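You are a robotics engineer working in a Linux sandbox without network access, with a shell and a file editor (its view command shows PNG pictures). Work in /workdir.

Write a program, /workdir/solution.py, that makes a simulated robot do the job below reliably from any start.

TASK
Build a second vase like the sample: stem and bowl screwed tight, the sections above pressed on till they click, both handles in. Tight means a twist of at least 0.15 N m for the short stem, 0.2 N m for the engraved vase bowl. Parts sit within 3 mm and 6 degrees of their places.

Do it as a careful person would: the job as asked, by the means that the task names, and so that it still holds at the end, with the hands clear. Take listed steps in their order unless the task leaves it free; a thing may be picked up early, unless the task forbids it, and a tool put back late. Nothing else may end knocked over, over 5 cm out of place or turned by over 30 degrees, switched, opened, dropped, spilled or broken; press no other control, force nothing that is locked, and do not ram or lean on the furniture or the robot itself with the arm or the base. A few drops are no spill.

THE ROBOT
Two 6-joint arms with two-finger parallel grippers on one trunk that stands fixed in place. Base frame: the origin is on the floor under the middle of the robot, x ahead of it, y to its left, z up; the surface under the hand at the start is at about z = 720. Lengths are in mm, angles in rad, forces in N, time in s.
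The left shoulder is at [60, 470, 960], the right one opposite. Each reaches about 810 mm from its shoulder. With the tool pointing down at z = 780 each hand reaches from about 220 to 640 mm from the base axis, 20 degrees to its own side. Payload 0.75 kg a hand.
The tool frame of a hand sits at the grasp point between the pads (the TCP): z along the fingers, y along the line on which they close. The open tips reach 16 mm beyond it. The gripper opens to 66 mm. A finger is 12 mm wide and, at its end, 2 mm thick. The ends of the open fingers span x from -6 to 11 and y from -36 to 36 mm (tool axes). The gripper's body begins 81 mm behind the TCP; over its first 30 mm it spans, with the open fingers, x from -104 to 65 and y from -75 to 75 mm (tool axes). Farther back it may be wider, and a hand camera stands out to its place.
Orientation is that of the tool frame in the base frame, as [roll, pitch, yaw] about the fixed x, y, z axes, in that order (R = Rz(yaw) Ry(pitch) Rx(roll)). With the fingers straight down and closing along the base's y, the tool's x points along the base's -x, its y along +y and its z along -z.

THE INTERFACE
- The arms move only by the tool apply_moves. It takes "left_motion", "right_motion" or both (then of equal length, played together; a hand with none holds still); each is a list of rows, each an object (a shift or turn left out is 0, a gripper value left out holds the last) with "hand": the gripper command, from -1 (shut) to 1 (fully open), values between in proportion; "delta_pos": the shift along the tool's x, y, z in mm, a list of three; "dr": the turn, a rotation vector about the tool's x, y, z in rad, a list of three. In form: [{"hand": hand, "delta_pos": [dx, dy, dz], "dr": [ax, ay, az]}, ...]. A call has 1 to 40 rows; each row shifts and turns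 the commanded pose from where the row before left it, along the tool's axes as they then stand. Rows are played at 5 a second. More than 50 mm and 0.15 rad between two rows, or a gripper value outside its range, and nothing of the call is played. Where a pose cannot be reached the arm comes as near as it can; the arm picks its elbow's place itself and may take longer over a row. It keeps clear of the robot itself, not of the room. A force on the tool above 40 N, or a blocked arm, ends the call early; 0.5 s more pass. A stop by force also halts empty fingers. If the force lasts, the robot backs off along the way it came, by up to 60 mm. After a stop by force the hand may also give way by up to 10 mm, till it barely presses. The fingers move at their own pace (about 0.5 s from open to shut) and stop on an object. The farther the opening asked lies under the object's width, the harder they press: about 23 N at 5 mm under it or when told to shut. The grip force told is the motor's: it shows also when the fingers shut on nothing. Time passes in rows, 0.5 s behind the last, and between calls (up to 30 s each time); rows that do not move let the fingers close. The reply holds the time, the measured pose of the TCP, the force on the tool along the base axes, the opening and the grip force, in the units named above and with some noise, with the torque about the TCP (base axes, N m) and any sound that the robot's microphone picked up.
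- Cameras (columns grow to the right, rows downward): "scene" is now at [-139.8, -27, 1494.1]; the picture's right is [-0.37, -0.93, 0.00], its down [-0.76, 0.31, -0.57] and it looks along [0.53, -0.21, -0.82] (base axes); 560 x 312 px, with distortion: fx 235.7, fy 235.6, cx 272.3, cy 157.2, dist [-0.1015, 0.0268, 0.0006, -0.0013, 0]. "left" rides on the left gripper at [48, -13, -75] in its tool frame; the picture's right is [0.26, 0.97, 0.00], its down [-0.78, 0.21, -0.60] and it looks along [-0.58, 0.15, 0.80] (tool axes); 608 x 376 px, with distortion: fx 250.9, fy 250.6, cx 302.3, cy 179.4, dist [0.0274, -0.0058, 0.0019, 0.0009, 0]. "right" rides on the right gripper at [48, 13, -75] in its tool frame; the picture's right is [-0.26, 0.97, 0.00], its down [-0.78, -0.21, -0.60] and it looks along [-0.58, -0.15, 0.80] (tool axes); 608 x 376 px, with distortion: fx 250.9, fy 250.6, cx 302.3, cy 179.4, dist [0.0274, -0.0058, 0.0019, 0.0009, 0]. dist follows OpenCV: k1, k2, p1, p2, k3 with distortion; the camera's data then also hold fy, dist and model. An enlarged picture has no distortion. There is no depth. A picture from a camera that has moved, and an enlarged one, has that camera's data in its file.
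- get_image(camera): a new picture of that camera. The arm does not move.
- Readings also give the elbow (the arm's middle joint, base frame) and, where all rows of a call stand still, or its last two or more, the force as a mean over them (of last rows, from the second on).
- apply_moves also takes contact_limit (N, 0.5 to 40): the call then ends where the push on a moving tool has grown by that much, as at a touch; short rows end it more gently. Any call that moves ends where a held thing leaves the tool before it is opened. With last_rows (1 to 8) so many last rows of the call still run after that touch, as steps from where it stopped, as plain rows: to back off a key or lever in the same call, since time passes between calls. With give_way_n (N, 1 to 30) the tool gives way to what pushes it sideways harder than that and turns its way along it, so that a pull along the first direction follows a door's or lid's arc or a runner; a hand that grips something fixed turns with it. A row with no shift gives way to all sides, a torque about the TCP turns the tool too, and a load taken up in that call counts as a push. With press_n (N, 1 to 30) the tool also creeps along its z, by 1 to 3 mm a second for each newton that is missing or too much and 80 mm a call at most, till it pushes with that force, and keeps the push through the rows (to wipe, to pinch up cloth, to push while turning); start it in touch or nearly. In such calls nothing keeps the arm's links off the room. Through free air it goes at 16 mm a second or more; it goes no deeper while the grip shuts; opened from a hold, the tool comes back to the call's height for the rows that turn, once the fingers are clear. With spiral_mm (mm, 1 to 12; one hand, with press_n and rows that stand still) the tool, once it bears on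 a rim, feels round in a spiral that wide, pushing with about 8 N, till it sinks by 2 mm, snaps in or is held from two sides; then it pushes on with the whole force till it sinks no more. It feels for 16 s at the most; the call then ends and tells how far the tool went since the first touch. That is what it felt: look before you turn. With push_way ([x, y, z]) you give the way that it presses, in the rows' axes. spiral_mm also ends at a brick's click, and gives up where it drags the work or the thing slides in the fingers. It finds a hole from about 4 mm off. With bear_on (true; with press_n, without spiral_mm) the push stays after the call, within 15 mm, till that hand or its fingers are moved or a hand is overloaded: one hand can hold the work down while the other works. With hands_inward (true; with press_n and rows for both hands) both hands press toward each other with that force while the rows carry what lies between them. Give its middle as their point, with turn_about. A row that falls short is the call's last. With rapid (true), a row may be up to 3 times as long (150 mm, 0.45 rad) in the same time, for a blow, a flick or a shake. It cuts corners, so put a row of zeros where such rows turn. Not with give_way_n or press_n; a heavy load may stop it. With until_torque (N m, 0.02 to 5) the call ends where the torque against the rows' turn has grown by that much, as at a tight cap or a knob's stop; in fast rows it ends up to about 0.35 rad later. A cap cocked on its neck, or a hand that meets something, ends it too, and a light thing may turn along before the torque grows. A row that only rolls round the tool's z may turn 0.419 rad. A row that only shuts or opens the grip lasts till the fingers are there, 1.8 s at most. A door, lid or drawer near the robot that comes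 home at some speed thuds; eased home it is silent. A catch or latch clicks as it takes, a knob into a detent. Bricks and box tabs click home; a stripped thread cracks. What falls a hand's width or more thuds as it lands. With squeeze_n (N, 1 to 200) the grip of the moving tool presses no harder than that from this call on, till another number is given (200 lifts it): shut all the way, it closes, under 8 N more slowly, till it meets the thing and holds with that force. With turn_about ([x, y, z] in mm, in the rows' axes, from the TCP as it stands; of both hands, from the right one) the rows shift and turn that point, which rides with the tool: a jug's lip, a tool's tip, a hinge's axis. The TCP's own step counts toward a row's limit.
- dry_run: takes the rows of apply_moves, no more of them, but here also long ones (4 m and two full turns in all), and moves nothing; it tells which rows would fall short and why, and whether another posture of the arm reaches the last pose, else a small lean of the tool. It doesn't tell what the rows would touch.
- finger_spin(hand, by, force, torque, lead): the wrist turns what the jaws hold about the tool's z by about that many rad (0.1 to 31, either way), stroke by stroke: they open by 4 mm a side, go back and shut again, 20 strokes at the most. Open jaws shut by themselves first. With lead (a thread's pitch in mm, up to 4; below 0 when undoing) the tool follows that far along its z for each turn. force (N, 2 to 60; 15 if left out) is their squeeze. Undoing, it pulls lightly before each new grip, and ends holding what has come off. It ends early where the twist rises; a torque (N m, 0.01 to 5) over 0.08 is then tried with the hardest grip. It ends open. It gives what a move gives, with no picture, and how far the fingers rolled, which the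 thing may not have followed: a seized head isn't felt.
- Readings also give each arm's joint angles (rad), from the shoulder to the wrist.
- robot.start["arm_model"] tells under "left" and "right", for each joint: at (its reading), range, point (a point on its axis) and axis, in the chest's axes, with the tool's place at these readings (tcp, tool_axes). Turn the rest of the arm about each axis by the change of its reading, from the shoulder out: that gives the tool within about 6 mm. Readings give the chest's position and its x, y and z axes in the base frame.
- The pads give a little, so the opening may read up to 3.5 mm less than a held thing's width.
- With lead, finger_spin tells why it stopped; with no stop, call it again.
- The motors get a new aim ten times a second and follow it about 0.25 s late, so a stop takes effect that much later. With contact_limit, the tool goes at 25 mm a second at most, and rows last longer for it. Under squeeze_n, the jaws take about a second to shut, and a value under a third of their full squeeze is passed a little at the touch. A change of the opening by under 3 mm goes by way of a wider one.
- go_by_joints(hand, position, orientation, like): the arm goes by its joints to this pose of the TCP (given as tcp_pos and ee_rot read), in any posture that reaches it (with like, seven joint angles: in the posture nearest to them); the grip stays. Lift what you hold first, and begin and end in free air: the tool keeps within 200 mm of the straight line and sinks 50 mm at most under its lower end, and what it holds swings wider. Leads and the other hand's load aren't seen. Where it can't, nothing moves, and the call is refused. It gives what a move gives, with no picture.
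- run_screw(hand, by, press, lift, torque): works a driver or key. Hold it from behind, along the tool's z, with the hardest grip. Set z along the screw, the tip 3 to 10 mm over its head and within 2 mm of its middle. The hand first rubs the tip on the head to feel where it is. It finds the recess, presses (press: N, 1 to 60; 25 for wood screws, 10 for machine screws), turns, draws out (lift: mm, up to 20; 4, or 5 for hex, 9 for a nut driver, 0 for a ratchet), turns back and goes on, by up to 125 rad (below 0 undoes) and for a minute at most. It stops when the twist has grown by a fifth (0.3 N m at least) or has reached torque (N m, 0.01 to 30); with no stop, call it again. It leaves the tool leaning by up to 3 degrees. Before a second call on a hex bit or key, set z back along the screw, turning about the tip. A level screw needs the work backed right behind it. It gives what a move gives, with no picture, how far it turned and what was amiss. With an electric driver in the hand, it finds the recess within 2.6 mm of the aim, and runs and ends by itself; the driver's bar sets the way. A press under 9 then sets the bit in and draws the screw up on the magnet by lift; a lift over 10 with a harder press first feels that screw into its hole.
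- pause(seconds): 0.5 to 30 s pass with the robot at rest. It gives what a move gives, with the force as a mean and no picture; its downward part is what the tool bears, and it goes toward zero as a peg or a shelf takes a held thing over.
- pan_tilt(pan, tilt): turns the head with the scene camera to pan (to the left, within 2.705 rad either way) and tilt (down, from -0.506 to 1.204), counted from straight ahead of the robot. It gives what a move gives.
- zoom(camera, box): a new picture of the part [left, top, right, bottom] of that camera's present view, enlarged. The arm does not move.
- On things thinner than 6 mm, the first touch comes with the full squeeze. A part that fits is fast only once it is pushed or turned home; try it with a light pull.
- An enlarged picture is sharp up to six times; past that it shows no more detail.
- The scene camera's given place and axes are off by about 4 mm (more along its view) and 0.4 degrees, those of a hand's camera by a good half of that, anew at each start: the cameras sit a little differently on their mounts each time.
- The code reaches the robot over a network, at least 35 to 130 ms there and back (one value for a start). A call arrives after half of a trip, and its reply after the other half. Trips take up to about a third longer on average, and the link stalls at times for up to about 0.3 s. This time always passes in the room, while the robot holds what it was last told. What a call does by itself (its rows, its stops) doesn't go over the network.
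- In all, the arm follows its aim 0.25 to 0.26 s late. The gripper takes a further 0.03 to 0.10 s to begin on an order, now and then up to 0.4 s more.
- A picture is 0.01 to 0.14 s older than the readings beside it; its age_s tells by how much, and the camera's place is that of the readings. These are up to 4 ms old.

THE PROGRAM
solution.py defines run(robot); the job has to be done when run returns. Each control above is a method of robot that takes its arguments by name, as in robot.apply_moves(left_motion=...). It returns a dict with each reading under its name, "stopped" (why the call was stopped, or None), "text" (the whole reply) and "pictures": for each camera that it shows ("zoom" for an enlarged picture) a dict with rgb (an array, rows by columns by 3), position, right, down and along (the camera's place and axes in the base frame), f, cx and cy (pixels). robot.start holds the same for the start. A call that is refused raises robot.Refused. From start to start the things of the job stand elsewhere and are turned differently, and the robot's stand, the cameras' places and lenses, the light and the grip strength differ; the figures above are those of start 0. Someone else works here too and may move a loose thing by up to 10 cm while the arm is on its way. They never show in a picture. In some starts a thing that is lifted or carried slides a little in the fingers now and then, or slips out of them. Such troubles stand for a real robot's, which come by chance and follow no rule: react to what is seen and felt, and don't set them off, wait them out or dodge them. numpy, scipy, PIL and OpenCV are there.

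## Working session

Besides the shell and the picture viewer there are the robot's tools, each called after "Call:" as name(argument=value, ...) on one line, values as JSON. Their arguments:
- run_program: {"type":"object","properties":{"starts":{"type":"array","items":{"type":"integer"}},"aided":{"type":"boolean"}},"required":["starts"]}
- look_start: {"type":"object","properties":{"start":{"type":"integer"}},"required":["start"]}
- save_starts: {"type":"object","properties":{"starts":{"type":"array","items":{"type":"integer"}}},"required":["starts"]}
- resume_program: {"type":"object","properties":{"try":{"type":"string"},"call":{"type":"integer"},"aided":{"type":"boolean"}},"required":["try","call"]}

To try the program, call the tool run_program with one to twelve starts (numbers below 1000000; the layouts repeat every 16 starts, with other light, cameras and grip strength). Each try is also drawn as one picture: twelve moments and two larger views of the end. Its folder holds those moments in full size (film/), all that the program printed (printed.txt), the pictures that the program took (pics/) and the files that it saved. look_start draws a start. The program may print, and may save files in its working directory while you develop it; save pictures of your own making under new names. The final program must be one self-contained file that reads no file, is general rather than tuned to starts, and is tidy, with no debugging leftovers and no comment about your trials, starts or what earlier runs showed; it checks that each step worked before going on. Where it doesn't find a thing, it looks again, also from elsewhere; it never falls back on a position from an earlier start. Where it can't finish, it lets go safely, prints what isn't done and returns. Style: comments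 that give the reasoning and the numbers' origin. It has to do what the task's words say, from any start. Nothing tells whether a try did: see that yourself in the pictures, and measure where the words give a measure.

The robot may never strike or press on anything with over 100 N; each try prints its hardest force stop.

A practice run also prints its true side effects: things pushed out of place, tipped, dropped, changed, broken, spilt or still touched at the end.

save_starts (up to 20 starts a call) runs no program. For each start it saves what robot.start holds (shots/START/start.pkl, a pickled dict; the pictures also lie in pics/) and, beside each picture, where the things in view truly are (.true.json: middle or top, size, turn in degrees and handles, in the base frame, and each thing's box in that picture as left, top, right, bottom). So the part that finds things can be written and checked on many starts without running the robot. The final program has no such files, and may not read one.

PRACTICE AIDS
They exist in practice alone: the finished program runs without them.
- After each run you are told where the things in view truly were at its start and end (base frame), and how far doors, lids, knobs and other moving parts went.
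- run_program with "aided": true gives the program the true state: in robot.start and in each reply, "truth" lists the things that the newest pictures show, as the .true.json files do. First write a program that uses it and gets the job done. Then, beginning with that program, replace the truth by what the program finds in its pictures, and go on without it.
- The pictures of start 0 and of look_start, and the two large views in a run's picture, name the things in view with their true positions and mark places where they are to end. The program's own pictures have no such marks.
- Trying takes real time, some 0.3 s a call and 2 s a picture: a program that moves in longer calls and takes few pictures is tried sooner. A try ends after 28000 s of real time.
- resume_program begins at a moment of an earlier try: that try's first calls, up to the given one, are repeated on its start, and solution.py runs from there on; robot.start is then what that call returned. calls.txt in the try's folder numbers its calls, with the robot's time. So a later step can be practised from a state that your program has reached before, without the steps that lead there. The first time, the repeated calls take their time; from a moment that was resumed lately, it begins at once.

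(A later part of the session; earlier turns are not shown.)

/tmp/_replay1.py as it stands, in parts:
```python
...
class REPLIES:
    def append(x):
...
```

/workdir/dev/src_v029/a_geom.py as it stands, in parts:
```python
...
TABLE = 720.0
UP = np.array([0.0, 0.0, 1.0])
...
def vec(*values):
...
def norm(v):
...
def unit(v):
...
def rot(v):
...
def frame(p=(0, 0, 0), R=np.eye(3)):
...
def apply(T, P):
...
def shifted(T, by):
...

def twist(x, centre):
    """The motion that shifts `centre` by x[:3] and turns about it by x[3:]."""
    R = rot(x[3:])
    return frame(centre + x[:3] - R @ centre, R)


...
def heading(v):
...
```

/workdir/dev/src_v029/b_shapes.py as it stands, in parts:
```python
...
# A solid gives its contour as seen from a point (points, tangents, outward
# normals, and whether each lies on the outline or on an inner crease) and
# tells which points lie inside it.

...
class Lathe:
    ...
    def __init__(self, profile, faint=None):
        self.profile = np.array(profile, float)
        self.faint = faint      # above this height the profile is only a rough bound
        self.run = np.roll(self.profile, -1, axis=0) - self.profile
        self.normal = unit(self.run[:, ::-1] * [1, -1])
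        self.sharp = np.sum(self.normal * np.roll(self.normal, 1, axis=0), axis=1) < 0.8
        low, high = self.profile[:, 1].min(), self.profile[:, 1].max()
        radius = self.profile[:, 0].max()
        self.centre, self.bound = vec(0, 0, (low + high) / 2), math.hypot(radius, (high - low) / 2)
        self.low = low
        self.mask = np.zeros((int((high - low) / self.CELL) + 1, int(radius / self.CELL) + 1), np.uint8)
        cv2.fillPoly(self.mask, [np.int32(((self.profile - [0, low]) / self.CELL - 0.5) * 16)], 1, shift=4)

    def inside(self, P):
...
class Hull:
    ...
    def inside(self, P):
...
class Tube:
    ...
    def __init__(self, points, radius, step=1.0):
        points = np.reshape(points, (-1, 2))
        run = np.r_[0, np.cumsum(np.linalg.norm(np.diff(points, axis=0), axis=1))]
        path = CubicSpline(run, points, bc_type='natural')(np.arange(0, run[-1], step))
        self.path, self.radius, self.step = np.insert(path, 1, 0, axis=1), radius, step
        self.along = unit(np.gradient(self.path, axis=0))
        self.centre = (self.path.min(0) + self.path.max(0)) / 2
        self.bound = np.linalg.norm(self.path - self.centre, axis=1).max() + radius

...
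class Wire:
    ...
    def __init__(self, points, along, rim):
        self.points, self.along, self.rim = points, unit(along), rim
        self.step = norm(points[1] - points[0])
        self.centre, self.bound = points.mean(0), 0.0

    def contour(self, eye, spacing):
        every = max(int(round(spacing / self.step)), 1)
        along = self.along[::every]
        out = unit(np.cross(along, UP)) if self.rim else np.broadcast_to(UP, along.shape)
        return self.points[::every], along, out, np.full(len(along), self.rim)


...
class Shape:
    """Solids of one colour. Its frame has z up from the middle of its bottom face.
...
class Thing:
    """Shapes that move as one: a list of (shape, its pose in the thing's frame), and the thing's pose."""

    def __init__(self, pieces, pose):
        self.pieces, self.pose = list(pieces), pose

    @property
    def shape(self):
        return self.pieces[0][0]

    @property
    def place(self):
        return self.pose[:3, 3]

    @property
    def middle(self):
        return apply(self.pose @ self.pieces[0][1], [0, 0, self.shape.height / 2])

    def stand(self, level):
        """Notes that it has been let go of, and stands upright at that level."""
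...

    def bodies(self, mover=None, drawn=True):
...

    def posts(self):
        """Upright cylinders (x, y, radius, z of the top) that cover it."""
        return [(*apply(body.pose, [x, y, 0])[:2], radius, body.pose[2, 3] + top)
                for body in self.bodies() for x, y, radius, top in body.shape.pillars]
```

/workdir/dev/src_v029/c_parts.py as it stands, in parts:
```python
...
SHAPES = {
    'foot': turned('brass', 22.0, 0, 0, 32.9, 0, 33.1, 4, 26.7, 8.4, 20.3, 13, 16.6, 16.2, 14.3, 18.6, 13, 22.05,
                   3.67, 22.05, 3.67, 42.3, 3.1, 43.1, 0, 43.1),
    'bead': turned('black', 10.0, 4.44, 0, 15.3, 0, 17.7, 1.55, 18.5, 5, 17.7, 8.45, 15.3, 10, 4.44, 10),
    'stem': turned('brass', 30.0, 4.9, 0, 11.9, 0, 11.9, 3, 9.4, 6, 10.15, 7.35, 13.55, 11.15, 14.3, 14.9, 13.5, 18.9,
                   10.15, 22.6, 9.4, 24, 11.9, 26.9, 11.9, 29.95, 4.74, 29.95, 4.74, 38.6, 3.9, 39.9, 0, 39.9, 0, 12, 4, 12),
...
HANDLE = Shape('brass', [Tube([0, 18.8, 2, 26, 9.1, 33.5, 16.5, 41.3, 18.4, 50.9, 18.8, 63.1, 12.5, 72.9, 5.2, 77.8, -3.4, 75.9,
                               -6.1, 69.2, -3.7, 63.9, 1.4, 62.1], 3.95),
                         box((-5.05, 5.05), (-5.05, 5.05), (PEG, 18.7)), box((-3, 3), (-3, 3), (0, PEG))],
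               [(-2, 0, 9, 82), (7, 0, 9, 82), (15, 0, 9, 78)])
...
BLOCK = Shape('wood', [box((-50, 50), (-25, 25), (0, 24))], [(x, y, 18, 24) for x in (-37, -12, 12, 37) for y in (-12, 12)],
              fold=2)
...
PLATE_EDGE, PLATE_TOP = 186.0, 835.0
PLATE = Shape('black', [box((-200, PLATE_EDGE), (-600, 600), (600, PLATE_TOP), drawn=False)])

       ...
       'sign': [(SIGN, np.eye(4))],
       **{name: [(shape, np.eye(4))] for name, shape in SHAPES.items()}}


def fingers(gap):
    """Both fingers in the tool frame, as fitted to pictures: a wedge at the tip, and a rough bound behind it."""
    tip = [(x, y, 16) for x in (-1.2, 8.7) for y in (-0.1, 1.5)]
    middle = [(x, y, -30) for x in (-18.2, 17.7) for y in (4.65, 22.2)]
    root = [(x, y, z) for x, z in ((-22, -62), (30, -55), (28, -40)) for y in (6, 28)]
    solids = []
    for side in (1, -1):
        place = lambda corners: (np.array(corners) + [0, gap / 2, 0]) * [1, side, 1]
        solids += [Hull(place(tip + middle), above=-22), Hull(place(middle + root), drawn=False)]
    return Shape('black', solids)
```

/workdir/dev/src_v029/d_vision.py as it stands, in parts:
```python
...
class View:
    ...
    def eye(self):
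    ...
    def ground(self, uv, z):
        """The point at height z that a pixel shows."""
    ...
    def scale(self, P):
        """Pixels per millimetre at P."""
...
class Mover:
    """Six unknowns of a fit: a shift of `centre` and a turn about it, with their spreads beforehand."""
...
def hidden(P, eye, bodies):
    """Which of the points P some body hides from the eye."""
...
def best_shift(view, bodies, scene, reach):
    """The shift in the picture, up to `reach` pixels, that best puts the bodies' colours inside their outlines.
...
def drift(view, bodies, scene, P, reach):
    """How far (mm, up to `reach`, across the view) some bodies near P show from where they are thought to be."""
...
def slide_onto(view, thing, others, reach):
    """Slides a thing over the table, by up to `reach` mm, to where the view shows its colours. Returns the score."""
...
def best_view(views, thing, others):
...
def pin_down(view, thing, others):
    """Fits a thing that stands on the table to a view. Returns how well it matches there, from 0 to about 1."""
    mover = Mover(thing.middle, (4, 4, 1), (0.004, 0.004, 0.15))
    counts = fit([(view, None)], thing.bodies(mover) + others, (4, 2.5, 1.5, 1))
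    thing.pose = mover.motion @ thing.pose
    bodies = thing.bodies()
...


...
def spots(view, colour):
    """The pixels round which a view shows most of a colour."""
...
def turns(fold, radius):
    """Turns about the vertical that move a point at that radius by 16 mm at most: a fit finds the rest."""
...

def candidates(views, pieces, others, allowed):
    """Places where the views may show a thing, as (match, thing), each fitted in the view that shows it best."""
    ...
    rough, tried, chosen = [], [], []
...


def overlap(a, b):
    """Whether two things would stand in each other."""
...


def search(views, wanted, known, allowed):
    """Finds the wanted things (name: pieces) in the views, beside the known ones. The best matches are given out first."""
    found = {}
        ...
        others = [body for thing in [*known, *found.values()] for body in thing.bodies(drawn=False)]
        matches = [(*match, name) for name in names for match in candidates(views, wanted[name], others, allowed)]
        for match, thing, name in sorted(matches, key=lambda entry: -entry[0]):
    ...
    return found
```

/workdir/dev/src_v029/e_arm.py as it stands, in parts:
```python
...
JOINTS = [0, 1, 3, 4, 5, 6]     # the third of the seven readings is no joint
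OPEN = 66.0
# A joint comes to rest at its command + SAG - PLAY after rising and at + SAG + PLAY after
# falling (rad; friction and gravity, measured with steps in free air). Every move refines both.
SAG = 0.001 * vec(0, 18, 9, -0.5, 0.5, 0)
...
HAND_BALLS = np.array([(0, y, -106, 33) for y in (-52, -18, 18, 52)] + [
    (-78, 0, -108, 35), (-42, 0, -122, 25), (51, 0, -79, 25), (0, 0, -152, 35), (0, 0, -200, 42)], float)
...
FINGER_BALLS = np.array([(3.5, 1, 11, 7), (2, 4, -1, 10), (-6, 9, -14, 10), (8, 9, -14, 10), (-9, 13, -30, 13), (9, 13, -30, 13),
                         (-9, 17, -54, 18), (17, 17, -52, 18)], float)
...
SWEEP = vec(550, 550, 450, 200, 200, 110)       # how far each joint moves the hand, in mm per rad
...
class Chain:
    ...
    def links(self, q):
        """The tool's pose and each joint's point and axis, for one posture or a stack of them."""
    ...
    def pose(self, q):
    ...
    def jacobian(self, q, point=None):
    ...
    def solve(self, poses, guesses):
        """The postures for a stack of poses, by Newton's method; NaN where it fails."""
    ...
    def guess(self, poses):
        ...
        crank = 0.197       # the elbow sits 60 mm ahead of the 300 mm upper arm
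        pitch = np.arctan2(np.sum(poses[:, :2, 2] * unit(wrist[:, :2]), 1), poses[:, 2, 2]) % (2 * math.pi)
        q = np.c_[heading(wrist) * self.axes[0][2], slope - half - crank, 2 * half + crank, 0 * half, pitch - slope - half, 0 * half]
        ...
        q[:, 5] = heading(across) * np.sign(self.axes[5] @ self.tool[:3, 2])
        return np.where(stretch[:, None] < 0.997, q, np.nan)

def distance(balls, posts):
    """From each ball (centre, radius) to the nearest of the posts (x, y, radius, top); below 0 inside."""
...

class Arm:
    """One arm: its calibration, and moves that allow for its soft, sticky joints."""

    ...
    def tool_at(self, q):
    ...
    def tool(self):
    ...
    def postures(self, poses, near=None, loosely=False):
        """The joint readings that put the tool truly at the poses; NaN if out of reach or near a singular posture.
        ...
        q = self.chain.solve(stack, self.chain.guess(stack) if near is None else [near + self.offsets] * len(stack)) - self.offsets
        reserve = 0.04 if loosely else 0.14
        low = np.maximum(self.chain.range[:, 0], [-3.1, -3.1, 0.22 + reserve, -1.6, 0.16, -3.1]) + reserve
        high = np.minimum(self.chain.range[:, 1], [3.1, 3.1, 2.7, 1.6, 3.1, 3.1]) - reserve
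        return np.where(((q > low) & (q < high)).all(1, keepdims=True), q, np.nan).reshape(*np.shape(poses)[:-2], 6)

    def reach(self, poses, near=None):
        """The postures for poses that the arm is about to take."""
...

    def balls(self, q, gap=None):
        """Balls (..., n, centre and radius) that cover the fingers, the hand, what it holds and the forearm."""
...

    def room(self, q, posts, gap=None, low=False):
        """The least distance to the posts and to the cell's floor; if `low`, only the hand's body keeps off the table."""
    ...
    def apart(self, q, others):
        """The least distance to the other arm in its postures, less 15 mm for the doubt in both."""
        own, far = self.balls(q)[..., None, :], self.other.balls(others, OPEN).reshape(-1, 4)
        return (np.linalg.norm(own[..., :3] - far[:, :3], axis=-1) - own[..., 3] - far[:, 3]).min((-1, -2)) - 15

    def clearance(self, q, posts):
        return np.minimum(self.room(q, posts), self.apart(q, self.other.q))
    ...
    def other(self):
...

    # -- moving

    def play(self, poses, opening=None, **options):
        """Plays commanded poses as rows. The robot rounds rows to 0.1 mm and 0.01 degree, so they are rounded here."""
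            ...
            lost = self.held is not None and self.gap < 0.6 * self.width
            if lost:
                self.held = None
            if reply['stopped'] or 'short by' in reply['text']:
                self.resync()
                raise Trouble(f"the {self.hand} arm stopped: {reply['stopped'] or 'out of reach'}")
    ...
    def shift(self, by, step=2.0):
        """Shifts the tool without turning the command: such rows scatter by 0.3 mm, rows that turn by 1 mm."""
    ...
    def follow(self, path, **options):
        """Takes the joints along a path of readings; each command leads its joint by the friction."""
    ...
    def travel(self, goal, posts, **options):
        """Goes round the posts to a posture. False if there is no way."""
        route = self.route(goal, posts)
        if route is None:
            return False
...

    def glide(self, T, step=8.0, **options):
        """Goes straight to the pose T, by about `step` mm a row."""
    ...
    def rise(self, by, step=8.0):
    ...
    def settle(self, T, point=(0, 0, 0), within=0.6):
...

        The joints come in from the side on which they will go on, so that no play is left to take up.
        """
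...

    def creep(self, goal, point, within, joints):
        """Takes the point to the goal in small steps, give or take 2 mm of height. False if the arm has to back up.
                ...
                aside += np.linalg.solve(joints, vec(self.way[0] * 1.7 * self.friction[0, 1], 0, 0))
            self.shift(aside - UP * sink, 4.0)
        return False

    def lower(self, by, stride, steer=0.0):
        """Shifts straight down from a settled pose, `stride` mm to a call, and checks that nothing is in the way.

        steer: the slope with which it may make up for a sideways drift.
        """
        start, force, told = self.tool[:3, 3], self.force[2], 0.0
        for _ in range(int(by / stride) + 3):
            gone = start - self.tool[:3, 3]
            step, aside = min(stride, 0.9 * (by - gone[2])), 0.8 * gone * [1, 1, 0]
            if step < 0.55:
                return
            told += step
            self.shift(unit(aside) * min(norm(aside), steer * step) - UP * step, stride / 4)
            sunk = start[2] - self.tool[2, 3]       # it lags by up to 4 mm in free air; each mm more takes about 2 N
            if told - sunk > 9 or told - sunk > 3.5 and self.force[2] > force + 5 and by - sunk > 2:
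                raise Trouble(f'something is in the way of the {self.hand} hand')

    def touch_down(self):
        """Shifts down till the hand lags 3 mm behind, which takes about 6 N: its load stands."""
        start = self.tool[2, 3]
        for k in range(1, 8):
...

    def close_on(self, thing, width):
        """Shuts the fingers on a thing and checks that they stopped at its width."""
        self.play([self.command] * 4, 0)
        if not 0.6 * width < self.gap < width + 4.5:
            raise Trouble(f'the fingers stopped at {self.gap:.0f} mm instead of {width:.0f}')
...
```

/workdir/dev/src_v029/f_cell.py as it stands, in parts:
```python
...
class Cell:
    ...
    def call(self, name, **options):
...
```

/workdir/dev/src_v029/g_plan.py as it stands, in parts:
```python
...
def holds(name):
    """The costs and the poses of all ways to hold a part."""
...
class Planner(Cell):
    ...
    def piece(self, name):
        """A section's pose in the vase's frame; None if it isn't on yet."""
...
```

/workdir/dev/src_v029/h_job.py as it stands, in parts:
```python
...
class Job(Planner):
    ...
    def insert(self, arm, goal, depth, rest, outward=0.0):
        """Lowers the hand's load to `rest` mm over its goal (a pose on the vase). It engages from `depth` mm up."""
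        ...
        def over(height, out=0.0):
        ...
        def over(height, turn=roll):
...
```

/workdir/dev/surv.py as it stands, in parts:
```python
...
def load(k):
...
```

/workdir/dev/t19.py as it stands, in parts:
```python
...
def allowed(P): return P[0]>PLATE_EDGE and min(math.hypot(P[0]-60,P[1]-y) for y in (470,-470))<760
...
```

View /workdir/pics/m.png

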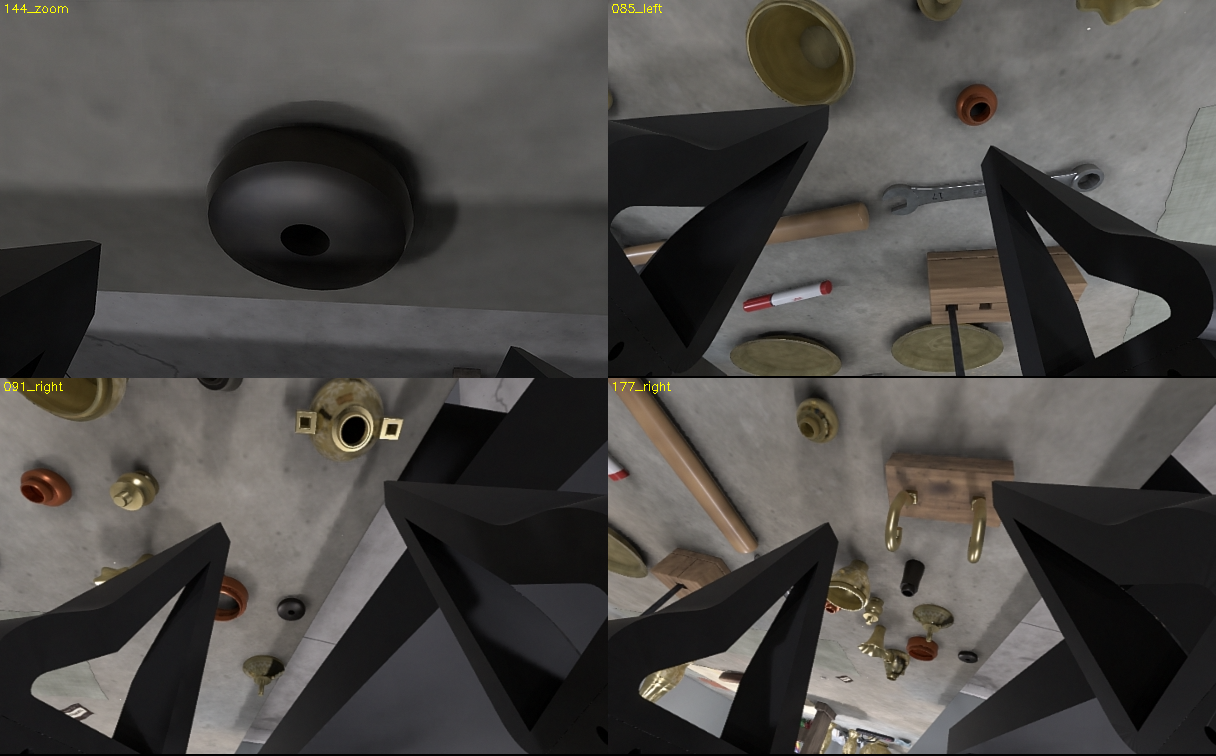

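```bash
cd /workdir; python3 - <<'P'
import re
def sub(f,a,b,n=1):
    s=open(f).read(); assert s.count(a)>=1,(f,a); assert n!=1 or s.count(a)==1,(f,a,s.count(a)); open(f,'w').write(s.replace(a,b))
f='src/a_geom.py'
sub(f,'''def twist(x, centre):''','''def placed(balls, T):
    """Balls (centre, radius) at one pose, or at each of a stack of them."""
    centres = balls[:, :3] @ np.swapaxes(T[..., :3, :3], -1, -2) + T[..., None, :3, 3]
    return np.concatenate([centres, np.broadcast_to(balls[:, 3:], centres.shape[:-1] + (1,))], -1)


def twist(x, centre):''')
f='src/b_shapes.py'
sub(f,'''# normals, and whether each lies on the outline or on an inner crease) and
# tells which points lie inside it.''','''# normals, and whether each lies on the outline or on an inner crease), tells
# which points lie inside it, and has corners that span it.''')
sub(f,'''        self.low = low
''','''        self.low = low
        self.corners = np.array([(r * math.cos(a), r * math.sin(a), z) for r, z in self.profile for a in np.arange(32) * math.pi / 16])
''')
sub(f,'''        self.along = unit(np.gradient(self.path, axis=0))
''','''        self.along = unit(np.gradient(self.path, axis=0))
        self.corners = np.vstack([self.path + [0, side * radius, 0] for side in (1, -1)])
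''')
sub(f,'''        self.points, self.along, self.rim = points, unit(along), rim
''','''        self.corners, self.along, self.rim = points, unit(along), rim
''')
sub(f,'return self.points[::every], along, out','return self.corners[::every], along, out')
P
cat > /tmp/t.py <<'P'
import sys; sys.path.insert(0,'/workdir/dev')
exec(''.join(open('/workdir/src/'+f).read() for f in ('a_geom.py','b_shapes.py','c_parts.py')))
np.set_printoptions(precision=2,suppress=True,linewidth=200)
for name,shape in {**SHAPES,'handle':HANDLE}.items():
    C=np.vstack([s.corners for s in shape.solids]); lo,hi=C.min(0)-4,C.max(0)+4
    G=np.stack(np.meshgrid(*[np.arange(a,b,0.7) for a,b in zip(lo,hi)]),-1).reshape(-1,3)
    ins=np.any([s.inside(G) for s in shape.solids if not isinstance(s,Wire)],0); c=G[ins].mean(0)
    planes=np.unique(ConvexHull(C).equations.round(4),axis=0)
    for cc,lab in ((c,'com'),(shape.middle,'mid')):
        gap=-(planes[:,:3]@cc+planes[:,3]); feet=cc+planes[:,:3]*gap[:,None]
        out=(feet@planes[:,:3].T+planes[:,3]).max(1)
        seen={}
        for n,g,o in zip(planes[:,:3],gap,out):
            if o<0.3:
                tilt=round(math.degrees(math.acos(-n[2]))); roll=round(math.degrees(heading(n))%(360/shape.fold)/10)*10 if shape.fold and 2<tilt<178 else 0
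                seen.setdefault((tilt,roll),(round(g,1),round(o,2)))
        print(name,lab,cc,' '.join('%s:%.1f/%.2f'%(k if shape.fold else k[0],*v) for k,v in sorted(seen.items())))
P
python3 /tmp/t.py | cut -c1-700
```

```text
foot com [-0. -0.  8.] 0:8.0/0.00 127:23.8/0.00 180:35.1/0.00
foot mid [ 0.    0.   21.55] 0:21.6/0.00 127:15.5/0.00 180:21.6/0.00
bead com [0.   0.   5.07] 0:5.1/0.00 180:4.9/0.00
bead mid [0. 0. 5.] 0:5.0/0.00 180:5.0/0.00
stem com [ 0.01  0.01 16.37] 0:16.4/0.00 81:14.3/-0.00 99:13.8/0.00 180:23.5/0.00
stem mid [ 0.    0.   19.95] 0:20.0/0.00 99:13.3/0.00 129:15.5/0.20 180:20.0/0.00
bowl com [-0.   -0.   28.29] 0:28.3/0.00 67:22.9/0.00 136:37.5/-0.00 180:27.8/0.00
bowl mid [ 0.    0.   28.05] 0:28.0/0.00 67:22.8/0.00 136:37.7/-0.00 180:28.0/0.00
band com [ 0.    0.   10.54] 0:10.5/0.00 90:29.8/0.00 180:11.5/0.00
band mid [ 0.    0.   11.03] 0:11.0/0.00 90:29.8/0.00 180:11.0/0.00
shoulder com [ 0.   -0.06 21.  ] (0, 0):21.0/0.00 (58, 30):35.7/0.00 (58, 150):35.8/0.00 (90, 0):38.0/0.00 (119, 60):22.7/0.00 (119, 70):22.7/-0.00 (119, 80):22.7/-0.00 (119, 100):22.8/-0.00 (119, 110):22.8/-0.00 (119, 120):22.8/0.00 (142, 0):28.9/0.00 (142, 10):29.0/0.01 (142, 20):28.9/0.09 (142, 160):29.0/0.07 (142, 170):29.0/0.01 (180, 0):29.2/0.00
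shoulder mid [-0.    0.   24.22] (0, 0):24.2/0.00 (52, 10):37.8/0.00 (52, 20):37.8/-0.00 (52, 160):37.8/-0.00 (52, 170):37.8/0.00 (54, 0):37.8/-0.00 (90, 0):38.0/0.00 (119, 60):21.2/0.00 (119, 70):21.2/-0.00 (119, 80):21.2/-0.00 (119, 100):21.2/-0.00 (119, 110):21.2/-0.00 (119, 120):21.2/0.00 (142, 0):26.4/0.00 (142, 10):26.4/-0.00 (142, 20):26.4/0.04 (142, 160):26.4/0.04 (142, 170):26.4/-0.00 (180, 0):26.0/0.00
collar com [0.02 0.02 8.35] 0:8.3/0.00 76:16.6/0.20 90:15.9/0.00 125:14.4/-0.00 132:14.8/0.28 180:12.7/0.00
collar mid [ 0.    0.   10.53] 0:10.5/0.00 90:15.9/0.05 125:13.2/-0.00 132:13.4/0.09 180:10.5/0.00
neck com [ 0.01  0.01 20.22] 0:20.2/0.00 93:11.9/0.12 180:22.6/0.00
neck mid [ 0.    0.   21.43] 0:21.4/0.00 93:11.8/0.13 180:21.4/0.00
knop com [ 0.    0.   11.99] 0:12.0/0.00 52:16.3/0.00 74:15.8/0.00 87:15.7/0.00 102:15.4/0.00 114:15.3/-0.00 128:15.2/-0.00 180:16.9/0.00
knop mid [ 0.    0.   14.45] 0:14.4/0.00 52:17.8/0.11 74:16.5/0.22 102:14.9/0.29 114:14.3/0.18 128:13.7/-0.00 180:14.4/0.00
mouth com [ 0.01  0.01 21.78] (0, 0):21.8/0.00 (67, 0):17.8/0.02 (67, 10):17.8/0.00 (67, 40):17.8/0.02 (68, 10):17.7/0.16 (68, 20):17.5/0.15 (68, 30):17.7/0.17 (69, 20):17.4/0.07 (180, 0):22.6/0.00
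mouth mid [-0.   0.  33.2] (0, 0):33.2/0.00 (67, 0):22.2/0.05 (67, 10):22.2/0.10 (67, 40):22.2/0.05 (69, 20):21.4/0.12 (180, 0):11.2/0.00
handle com [ 6.56  0.02 47.07] (72, 0):11.3/0.02 (73, 0):11.3/0.01 (76, 0):11.3/-0.00 (79, 0):11.3/-0.00 (81, 0):11.3/0.01 (83, 0):11.3/0.02 (84, 0):11.5/0.20 (89, 180):12.3/-0.00 (90, 90):4.8/0.26 (90, 270):4.8/0.26 (91, 90):4.8/0.30 (91, 270):4.8/0.30 (168, 180):31.3/0.02 (173, 180):31.3/0.08
handle mid [ 2.19  0.   23.26] (0, 0):23.3/0.00 (72, 0):8.1/0.00 (89, 180):7.4/-0.00 (90, 90):5.0/0.08 (90, 270):5.0/0.08 (91, 90):5.2/0.26 (91, 270):5.2/0.26 (179, 0):54.8/0.10
```

```bash
cd /workdir; cat > dev/ed.py <<'P'
def sub(f,a,b,n=1):
    f='/workdir/'+f; s=open(f).read(); assert s.count(a)>=1,(f,a); assert n!=1 or s.count(a)==1,(f,a,s.count(a)); open(f,'w').write(s.replace(a,b))
def between(f,a,b,new):
    "replaces from the start of a up to (not including) b"
    f='/workdir/'+f; s=open(f).read(); assert s.count(a)==1,(f,a,s.count(a)); i=s.index(a); j=len(s) if b is None else s.index(b,i+1); open(f,'w').write(s[:i]+new+s[j:])
P
cd dev; python3 - <<'P'
from ed import *
f='src/b_shapes.py'
sub(f,'''    def stand(self, level):''','''    @property
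    def fallen(self):
        return self.pose[2, 2] < 0.9

    def stand(self, level):''')
sub(f,'''        return [(*apply(body.pose, [x, y, 0])[:2]''','''        if self.fallen:
            return [(x, y, radius, z + radius) for x, y, z, radius in placed(self.shape.balls, self.pose)]
        return [(*apply(body.pose, [x, y, 0])[:2]''')
f='src/c_parts.py'
sub(f,'''PLATE = Shape('black',''','''PLATE = Shape('grey',''')
sub(f,'''       **{name: [(shape, np.eye(4))] for name, shape in SHAPES.items()}}
''','''       **{name: [(shape, np.eye(4))] for name, shape in SHAPES.items()}}
PARTS = {**SHAPES, 'handle': HANDLE, 'block': BLOCK}


def resting(shape, tilt, roll):
    """The pose of a shape that is rolled about its axis, tilted (degrees) and laid on the origin."""
    R = rot([math.radians(tilt), 0, 0]) @ rot(UP * math.radians(roll))
    bottom = min((solid.corners @ R[2]).min() for solid in shape.solids)
    return frame([*(-R[:2, 2] * shape.height / 2), -bottom], R)


# How a part can come to lie after a fall: the tilts that put its centre of mass over a broad face of its hull.
RESTS = {PARTS[name]: [resting(PARTS[name], tilt, roll) for tilt in tilts for roll in (rolls if tilt % 180 else [0])]
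         for name, tilts, rolls in (('stem', (0, 81, 99), [0]), ('bowl', (0, 67, 136, 180), [0]), ('band', (0, 90, 180), [0]),
                                    ('shoulder', (0, 119), [0, -25, 25]), ('collar', (0, 90, 125, 180), [0]),
                                    ('neck', (0, 93), [0]), ('knop', (0, 75, 100, 128), [0]),
                                    ('mouth', (0, 68, 180), [0, 22.5]), ('handle', (90,), [0, 180]))}
''')
f='src/d_vision.py'
sub(f,'''    mover = Mover(thing.middle, (4, 4, 1), (0.004, 0.004, 0.15))
''','''    tilt = 0.1 if thing.fallen else 0.004
    mover = Mover(thing.middle, (4, 4, 1), (tilt, tilt, 0.15))
''')
between(f,'def candidates(','def overlap(','''def candidates(views, pieces, others, allowed, tumbled):
    """Poses in which the views may show a thing, as (match, thing), each fitted in the view that shows it best."""
    trunk = [piece for piece in pieces if piece[0] is not HANDLE] or pieces
    handles = pieces[len(trunk):]
    # One piece's colour leads the search: copper if there is any, since little else has it.
    shape, place = next((piece for piece in trunk if piece[0].colour == 'copper'), trunk[0])
    rests = RESTS[shape] if tumbled and len(pieces) == 1 and shape in RESTS else [np.eye(4)]
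    starts = [frame(R=R) @ rest for rest in rests
              for R in (turns(shape.fold, shape.radius) if abs(rest[2, 2]) > 0.99 else turns(1, 45))]
    level = TABLE + np.mean([apply(rest @ place, UP * shape.height / 2)[2] for rest in rests])
    seen = [(view, view.ground(uv, level), norm(uv / view.size - 0.5)) for view in views for uv in spots(view, shape.colour)]
    rough, tried, chosen = [], [], []
    for view, P, _ in sorted(seen, key=lambda spot: spot[2]):
        if allowed(P) and all(norm(P - Q) > 0.5 * shape.radius for Q in tried) \\
                and not hidden(P[None] + UP * shape.height / 2, view.eye, others + view.screens)[0]:
            tried.append(P)
            for start in starts:
                thing = Thing(trunk, shifted(start, [*P[:2], TABLE]))
                rough.append((slide_onto(view, thing, others, max(shape.radius, shape.height / 2) + 8), thing))
    for score, thing in sorted(rough, key=lambda pair: -pair[0]):
        if score > 0.25 and len(chosen) < 4 * len(rests) and all(
                norm(thing.place - other.place) > 8 or norm(thing.pose[:3, 2] - other.pose[:3, 2]) > 0.4 for other in chosen):
            chosen.append(Thing(pieces, thing.pose))
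    for thing in chosen:
        view = best_view(views, thing, others)
        if handles:     # they settle the turn that the rest leaves open
            options = [Thing(handles, thing.pose @ frame(R=R)) for R in (turns(1, 4) if shape.fold else turns(1, 70))]
            thing.pose = max(options, key=lambda o: best_shift(view, o.bodies(), others, 6 * view.scale(o.middle))[1]).pose
        yield pin_down(view, thing, others), thing


''')
sub(f,'''def search(views, wanted, known, allowed):
    """Finds the wanted things (name: pieces) in the views, beside the known ones. The best matches are given out first."""''',
'''def search(views, wanted, known, allowed, tumbled):
    """Finds the wanted things (name: pieces) in the views, beside the known ones. The best matches are given out first.

    allowed: tells the places to search. tumbled: whether parts may have fallen over.
    """''')
sub(f,'candidates(views, wanted[name], others, allowed)]','candidates(views, wanted[name], others, allowed, tumbled)]')
P
git -C /workdir status 2>/dev/null | head -1; python3 - <<'P'
import pickle,numpy as np
s=pickle.load(open('/workdir/shots/0/start.pkl','rb')); np.set_printoptions(precision=3,suppress=True)
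for h in ('left','right'):
    m=s['arm_model'][h]; print({k:np.array(v).round(3).tolist() for k,v in m.items()})
P
```

```text
Traceback (most recent call last):
  File "<stdin>", line 4, in <module>
numpy._core._exceptions._UFuncOutputCastingError: Cannot cast ufunc 'multiply' output from dtype('float64') to dtype('bool') with casting rule 'same_kind'
```

```bash
cd /workdir; python3 - <<'P'
import pickle,numpy as np
s=pickle.load(open('/workdir/shots/0/start.pkl','rb')); np.set_printoptions(precision=3,suppress=True)
for h in ('left','right'):
    m=s['arm_model'][h]; print({k:np.array(v,float).round(3).tolist() for k,v in m.items()})
P
```

```text
{'at': [0.893, 0.229, 0.0, 1.348, 0.001, 1.588, 0.889], 'range': [[-3.054, 3.054], [-1.815, 1.222], [0.0, 0.0], [0.035, 3.107], [-3.054, 3.054], [-1.833, 2.199], [-3.054, 3.054]], 'point': [[60.0, 470.0, -48.1], [60.0, 470.0, 0.0], [60.0, 470.0, 0.0], [139.0, 371.8, 278.7], [264.3, 216.0, 277.6], [327.0, 138.0, 277.0], [325.4, 139.9, 172.3]], 'axis': [[0.0, 0.0, -1.0], [0.779, 0.627, 0.0], [0.0, 0.0, 0.0], [0.779, 0.627, 0.0], [-0.627, 0.779, 0.006], [0.779, 0.627, -0.001], [0.015, -0.017, 1.0]], 'slides': [0.0, 0.0, 0.0, 0.0, 0.0, 0.0, 0.0], 'tcp': [324.0, 141.5, 77.3], 'tool_axes': [[-1.0, 0.004, 0.014], [0.004, 1.0, 0.017], [-0.014, 0.017, -1.0]]}
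{'at': [0.908, 0.291, 0.0, 1.29, 0.001, 1.584, 0.902], 'range': [[-3.054, 3.054], [-1.815, 1.222], [0.0, 0.0], [0.035, 3.107], [-3.054, 3.054], [-1.833, 2.199], [-3.054, 3.054]], 'point': [[60.0, -470.0, -48.0], [60.0, -470.0, 0.0], [60.0, -470.0, 0.0], [148.1, -357.2, 270.3], [271.2, -199.6, 268.2], [332.8, -120.8, 267.2], [331.2, -122.6, 162.5]], 'axis': [[0.0, 0.0, 1.0], [-0.788, 0.616, 0.0], [0.0, 0.0, 0.0], [-0.788, 0.616, 0.0], [0.616, 0.788, -0.01], [-0.788, 0.616, 0.001], [-0.015, -0.018, -1.0]], 'slides': [0.0, 0.0, 0.0, 0.0, 0.0, 0.0, 0.0], 'tcp': [329.9, -124.3, 67.5], 'tool_axes': [[-1.0, -0.005, 0.014], [-0.005, 1.0, -0.017], [-0.014, -0.018, -1.0]]}
```

```bash
cd /workdir/dev; python3 - <<'P'
from ed import *
f='src/e_arm.py'
between(f,'''        pitch = np.arctan2(np.sum(poses[:, :2, 2]''','''        return np.where(stretch[:, None] < 0.997''','''        q = np.c_[heading(wrist), slope - half - crank, 2 * half + crank, np.zeros((len(poses), 3))]
        hand = self.axes[0][2] * vec(1, 0, 0, 1, 0, 1) + vec(0, 1, 1, 0, 1, 0)      # the left arm is the right one's mirror image
        q[:, 3:] = Rotation.from_matrix(self.pose(q * hand)[:, :3, :3].swapaxes(1, 2) @ poses[:, :3, :3]).as_euler('ZYZ')
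''')
sub(f,'return np.where(stretch[:, None] < 0.997, q, np.nan)','return np.where(stretch[:, None] < 0.997, q * hand, np.nan)')
sub(f,'''class Arm:
''','''def between_balls(first, second):
    """The least distance between two sets of balls, or between two stacks of sets."""
    first, second = first[..., :, None, :], second[..., None, :, :]
    return (np.linalg.norm(first[..., :3] - second[..., :3], axis=-1) - first[..., 3] - second[..., 3]).min((-1, -2))


def hand_balls(gap):
    return np.vstack([(FINGER_BALLS + [0, gap / 2, 0, 0]) * [1, side, 1, 1] for side in (1, -1)] + [HAND_BALLS])


def paced(path, step):
    """Postures along a path (its start left out) that are about `step` mm apart, and closer at both ends."""
    run = np.r_[0, np.cumsum(np.abs(np.diff(path, axis=0)) @ SWEEP)]
    part = np.linspace(0, 1, int(0.7 * run[-1] / step) + 4)[1:]
    eased = run[-1] * (0.5 * part + 0.5 * np.sin(part * math.pi / 2) ** 2)
    return np.transpose([np.interp(eased, run, joint) for joint in np.transpose(path)])


class Arm:
''')
sub(f,'''        reserve = 0.04 if loosely else 0.14
        low = np.maximum(self.chain.range[:, 0], [-3.1, -3.1, 0.22 + reserve, -1.6, 0.16, -3.1]) + reserve
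        high = np.minimum(self.chain.range[:, 1], [3.1, 3.1, 2.7, 1.6, 3.1, 3.1]) - reserve
''','''        reserve, sideways = (0.04, 3.1) if loosely else (0.14, 1.6)
        low = np.maximum(self.chain.range[:, 0], [-3.1, -3.1, 0.22 + reserve, -sideways, 0.16, -3.1]) + reserve
        high = np.minimum(self.chain.range[:, 1], [3.1, 3.1, 2.7, sideways, 3.1, 3.1]) - reserve
''')
between(f,'''    def balls(self, q, gap=None):''','''    def room(''','''    def cover(self, gap=None):
        """Balls in the tool frame that cover the fingers, the hand and what it holds."""
        load = [] if self.held is None else [placed(shape.balls, self.hold @ place) for shape, place in self.held.pieces]
        return np.vstack([hand_balls(self.gap if gap is None else gap), *load])

    def balls(self, q, gap=None):
        """The same in the base frame (..., n, centre and radius), with those of the forearm."""
        T, points, _ = self.chain.links(np.asarray(q) + self.offsets)
        part = vec(0.2, 0.36, 0.55, 0.78, 1.0)[:, None]
        centres = points[..., 4:5, :] * (1 - part) + points[..., 2:3, :] * part
        forearm = np.concatenate([centres, np.broadcast_to(vec(52, 50, 35, 35, 50)[:, None], centres.shape[:-1] + (1,))], -1)
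        return np.concatenate([placed(self.cover(gap), T), forearm], -2) + [*self.base, 0]

''')
between(f,'''        own, far = self.balls(q)[..., None, :]''','''    def clearance(''','''        return between_balls(self.balls(q), self.other.balls(others, OPEN).reshape(-1, 4)) - 15

''')
sub(f,'''    # -- moving
''','''    def skim(self, goal, posts):
        """Postures that carry the load to the goal low over the table, as one carries what may slip; None if there are none."""
        poses = self.tool_at(np.vstack([self.q, self.between(self.q, goal, 8.0)]))      # they give the hand's turn
        (start, end), posts = poses[[0, -1], :3, 3], np.array(posts)
        part, ends = np.linspace(0, 1, len(poses))[:, None], distance(self.balls([self.q, goal]), posts).min(-1)
        choices = []
        for bulge in (0, 40, -40, 80, -80):
            line = start + (end - start) * part + bulge * unit(np.cross(UP, end - start)) * np.sin(math.pi * part)
            if bulge and not self.cell.among_kit(line[len(line) // 2]):
                continue
            poses[:, :3, 3] = line
            balls, run = placed(self.cover(), poses), np.r_[0, np.cumsum(np.linalg.norm(np.diff(line[:, :2], axis=0), axis=1))]
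            margin = np.clip(np.minimum(ends[0] + 0.3 * run, ends[1] + 0.3 * (run[-1] - run)) - 1, 2, 16)
            # Each ball passes over the posts that it comes near, and keeps off the table as it does at the ends.
            side = np.maximum(np.hypot(balls[..., 0:1] - posts[:, 0], balls[..., 1:2] - posts[:, 1]) - posts[:, 2], 0)
            over = (balls[..., 3:] + margin[:, None, None]) ** 2 - side ** 2
            needed = np.where(over > 0, posts[:, 3] + np.sqrt(np.abs(over)), 0).max(-1)
            needed = np.maximum(needed, np.minimum(balls[[0, -1], :, 2].min(0), TABLE + 40 + balls[0, :, 3]))
            heights = line[:, 2] + (needed - balls[..., 2]).max(1)
            heights[[0, -1]] = np.maximum(heights[[0, -1]], line[[0, -1], 2])
            poses[:, 2, 3] = (heights - 1.5 * np.abs(run[:, None] - run)).max(1)        # no steeper than 3 in 2
            path = np.vstack([self.q, self.postures(poses, loosely=True), goal])
            steps = np.abs(np.diff(path, axis=0))
            if (steps[:, 3:] < 0.5).all() and (distance(self.balls(path[1:-1]), posts).min(-1) > margin - 2).all() \\
                    and self.apart(path, self.other.q).min() > min(self.apart([self.q, goal], self.other.q).min() - 5, 15):
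                choices.append((steps @ SWEEP @ (self.tool_at(path[1:])[:, 2, 3] - TABLE), path))
        return min(choices, key=lambda choice: choice[0])[1] if choices else None

    # -- moving
''')
sub(f,'''            if lost:
                self.held = None
''','''            if lost:
                self.cell.miss(self.held)
                self.held = None
''')
between(f,'''        route = self.route(goal, posts)
        if route is None:''','''    def glide(''','''        loaded = self.held is not None
        path = self.skim(goal, posts) if loaded and not self.cell.missing else None
        if path is not None:
            self.follow(paced(path, 18), **options)
            return True
        if loaded and self.room(self.q, posts) < 0:
            self.rise(30)
        route = self.route(goal, posts)
        if route is not None:
            self.follow(np.vstack([paced(leg, 22 if loaded else 34) for leg in zip([self.q] + route, route)]), **options)
        return route is not None

''')
between(f,'''        The joints come in from the side on which''','''    def creep(''','''        The joints come in slowly from the side on which they will go on, so that no play is left to take up.
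        Returns how far beside its place the point is.
        """
        q, goal = self.reach(T, self.q), apply(T, point)
        J = self.chain.jacobian(q + self.offsets)[1]
        joints = np.linalg.inv(J)[:3, :3]       # of the three big joints, per mm of shift
        way = np.sign(joints @ -UP) * [0, 1, 1] + [1, 0, 0]
        for size in (1.0, 1.5, 2.1, 2.1, None):     # a longer run-up leaves more room to steer
            if self.way is not None and self.creep(goal, point, within, joints) or size is None:
                return norm((goal - apply(self.tool, point))[:2])
            lead = way * vec(0.005, 0.007 * size, 0.014 * size)
            lead -= joints @ UP * max(5 * size + np.linalg.solve(joints, lead)[2], 0)       # it ends 5 mm high at least
            lead = np.r_[lead, np.linalg.solve(J[3:, 3:], -J[3:, :3] @ lead)]
            self.follow([q - (1 + k / 5 / size) * lead for k in range(5, -1, -1)])
            self.way = way.copy()

''')
sub(f,'self.shift(aside - UP * sink, 4.0)','self.shift(aside - UP * sink, 1.0)')
between(f,'''    def lower(self''','''    def touch_down(''','''    def lower(self, by, stride, steer=0.0):
        """Shifts straight down from a settled pose, `stride` mm to a call. False if something is in the way.

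        steer: the slope with which it may make up for a sideways drift.
        """
        start, told = self.tool[:3, 3], 0.0
        rest = self.chain.jacobian(self.q)[1][:3, 0] * (self.q - self.aim)[0]      # unstrained, the first joint won't slip on
        for _ in range(int(by / stride) + 4):
            gone = start - self.tool[:3, 3]
            step, aside = min(stride, 0.9 * (by - gone[2])), 0.8 * gone * [1, 1, 0]
            if step < 0.55:
                break
            self.shift(unit(aside) * min(norm(aside), steer * step) - UP * step + rest * (told == 0), max(stride / 4, 1.0))
            told += step
            sunk = start[2] - self.tool[2, 3]       # it lags by up to 3 mm in free air; each mm more takes about 2 N
            if told - sunk > 3.5 + 0.08 * told:
                return by - sunk < 2
        return True

''')
sub(f,'''    def close_on(self, thing, width):
        """Shuts the fingers on a thing and checks that they stopped at its width."""
        self.play([self.command] * 4, 0)
''','''    def close_on(self, thing, width, squeeze=FULL):
        """Shuts the fingers on a thing and checks that they stopped at its width."""
        self.play([self.command] * (4 if squeeze == FULL else 9), 0, squeeze_n=squeeze)
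''')
sub(f,'''OPEN = 66.0
''','''OPEN = 66.0
FULL = 200      # the squeeze that stands for no limit
''')
P
```

```text
(no output)
```

```bash
cd /workdir; for f in runs/029*/log.txt runs/028*/log.txt; do grep -A1 "  take " $f | grep confirm; done | awk '{print $4,$7}' | sort | awk '{a[$1]=a[$1]" "$2} END{for(k in a) print k,a[k]}'; grep -h "pop" runs/0*/log.txt | head; grep -h "heard" runs/029*/log.txt | sed 's/.*heard: //; s/ |.*//' | sort | uniq -c
```

```text
block  0.44 0.52 0.53 0.56 0.60 0.60 0.62 0.63 0.63 0.64 0.65 0.66 0.67 0.67 0.68 0.68 0.68 0.69 0.71 0.72 0.73
mouth  0.48 0.67 0.70 0.71 0.72 0.72 0.72 0.73 0.73 0.77 0.81
foot  0.62 0.65 0.67 0.68 0.69 0.69 0.75 0.79 0.82 0.82 0.82 0.88 0.89 0.89 0.92
bead  0.00 0.00 0.00 0.29 0.31 0.35 0.41 0.41 0.42 0.44 0.45 0.49 0.51 0.52 0.54 0.54 0.55
neck  0.00 0.41 0.42 0.42 0.43 0.44 0.47 0.48 0.48 0.48 0.49 0.57
knop  0.44 0.51 0.52 0.54 0.56 0.57 0.57 0.58 0.58 0.59 0.60 0.62 0.63
bowl  0.42 0.50 0.57 0.58 0.59 0.62 0.62 0.62 0.64 0.67 0.67
band  0.57 0.62 0.63 0.63 0.69 0.70 0.70 0.71 0.71 0.71 0.72 0.73 0.76 0.77
shoulder  0.32 0.35 0.39 0.40 0.45 0.45 0.47 0.50 0.50 0.53 0.53 0.57 0.59
stem  0.08 0.52 0.67 0.69 0.74 0.74 0.74 0.80 0.80 0.80 0.81 0.82 0.82 0.85
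collar  0.00 0.53 0.56 0.57 0.57 0.58 0.59 0.60 0.62 0.62 0.63 0.63 0.64 0.68 0.72 0.73
 630 1154 # apply_moves heard: pop
      1 pop
     47 snap
      5 thud
      1 thud, thud
```

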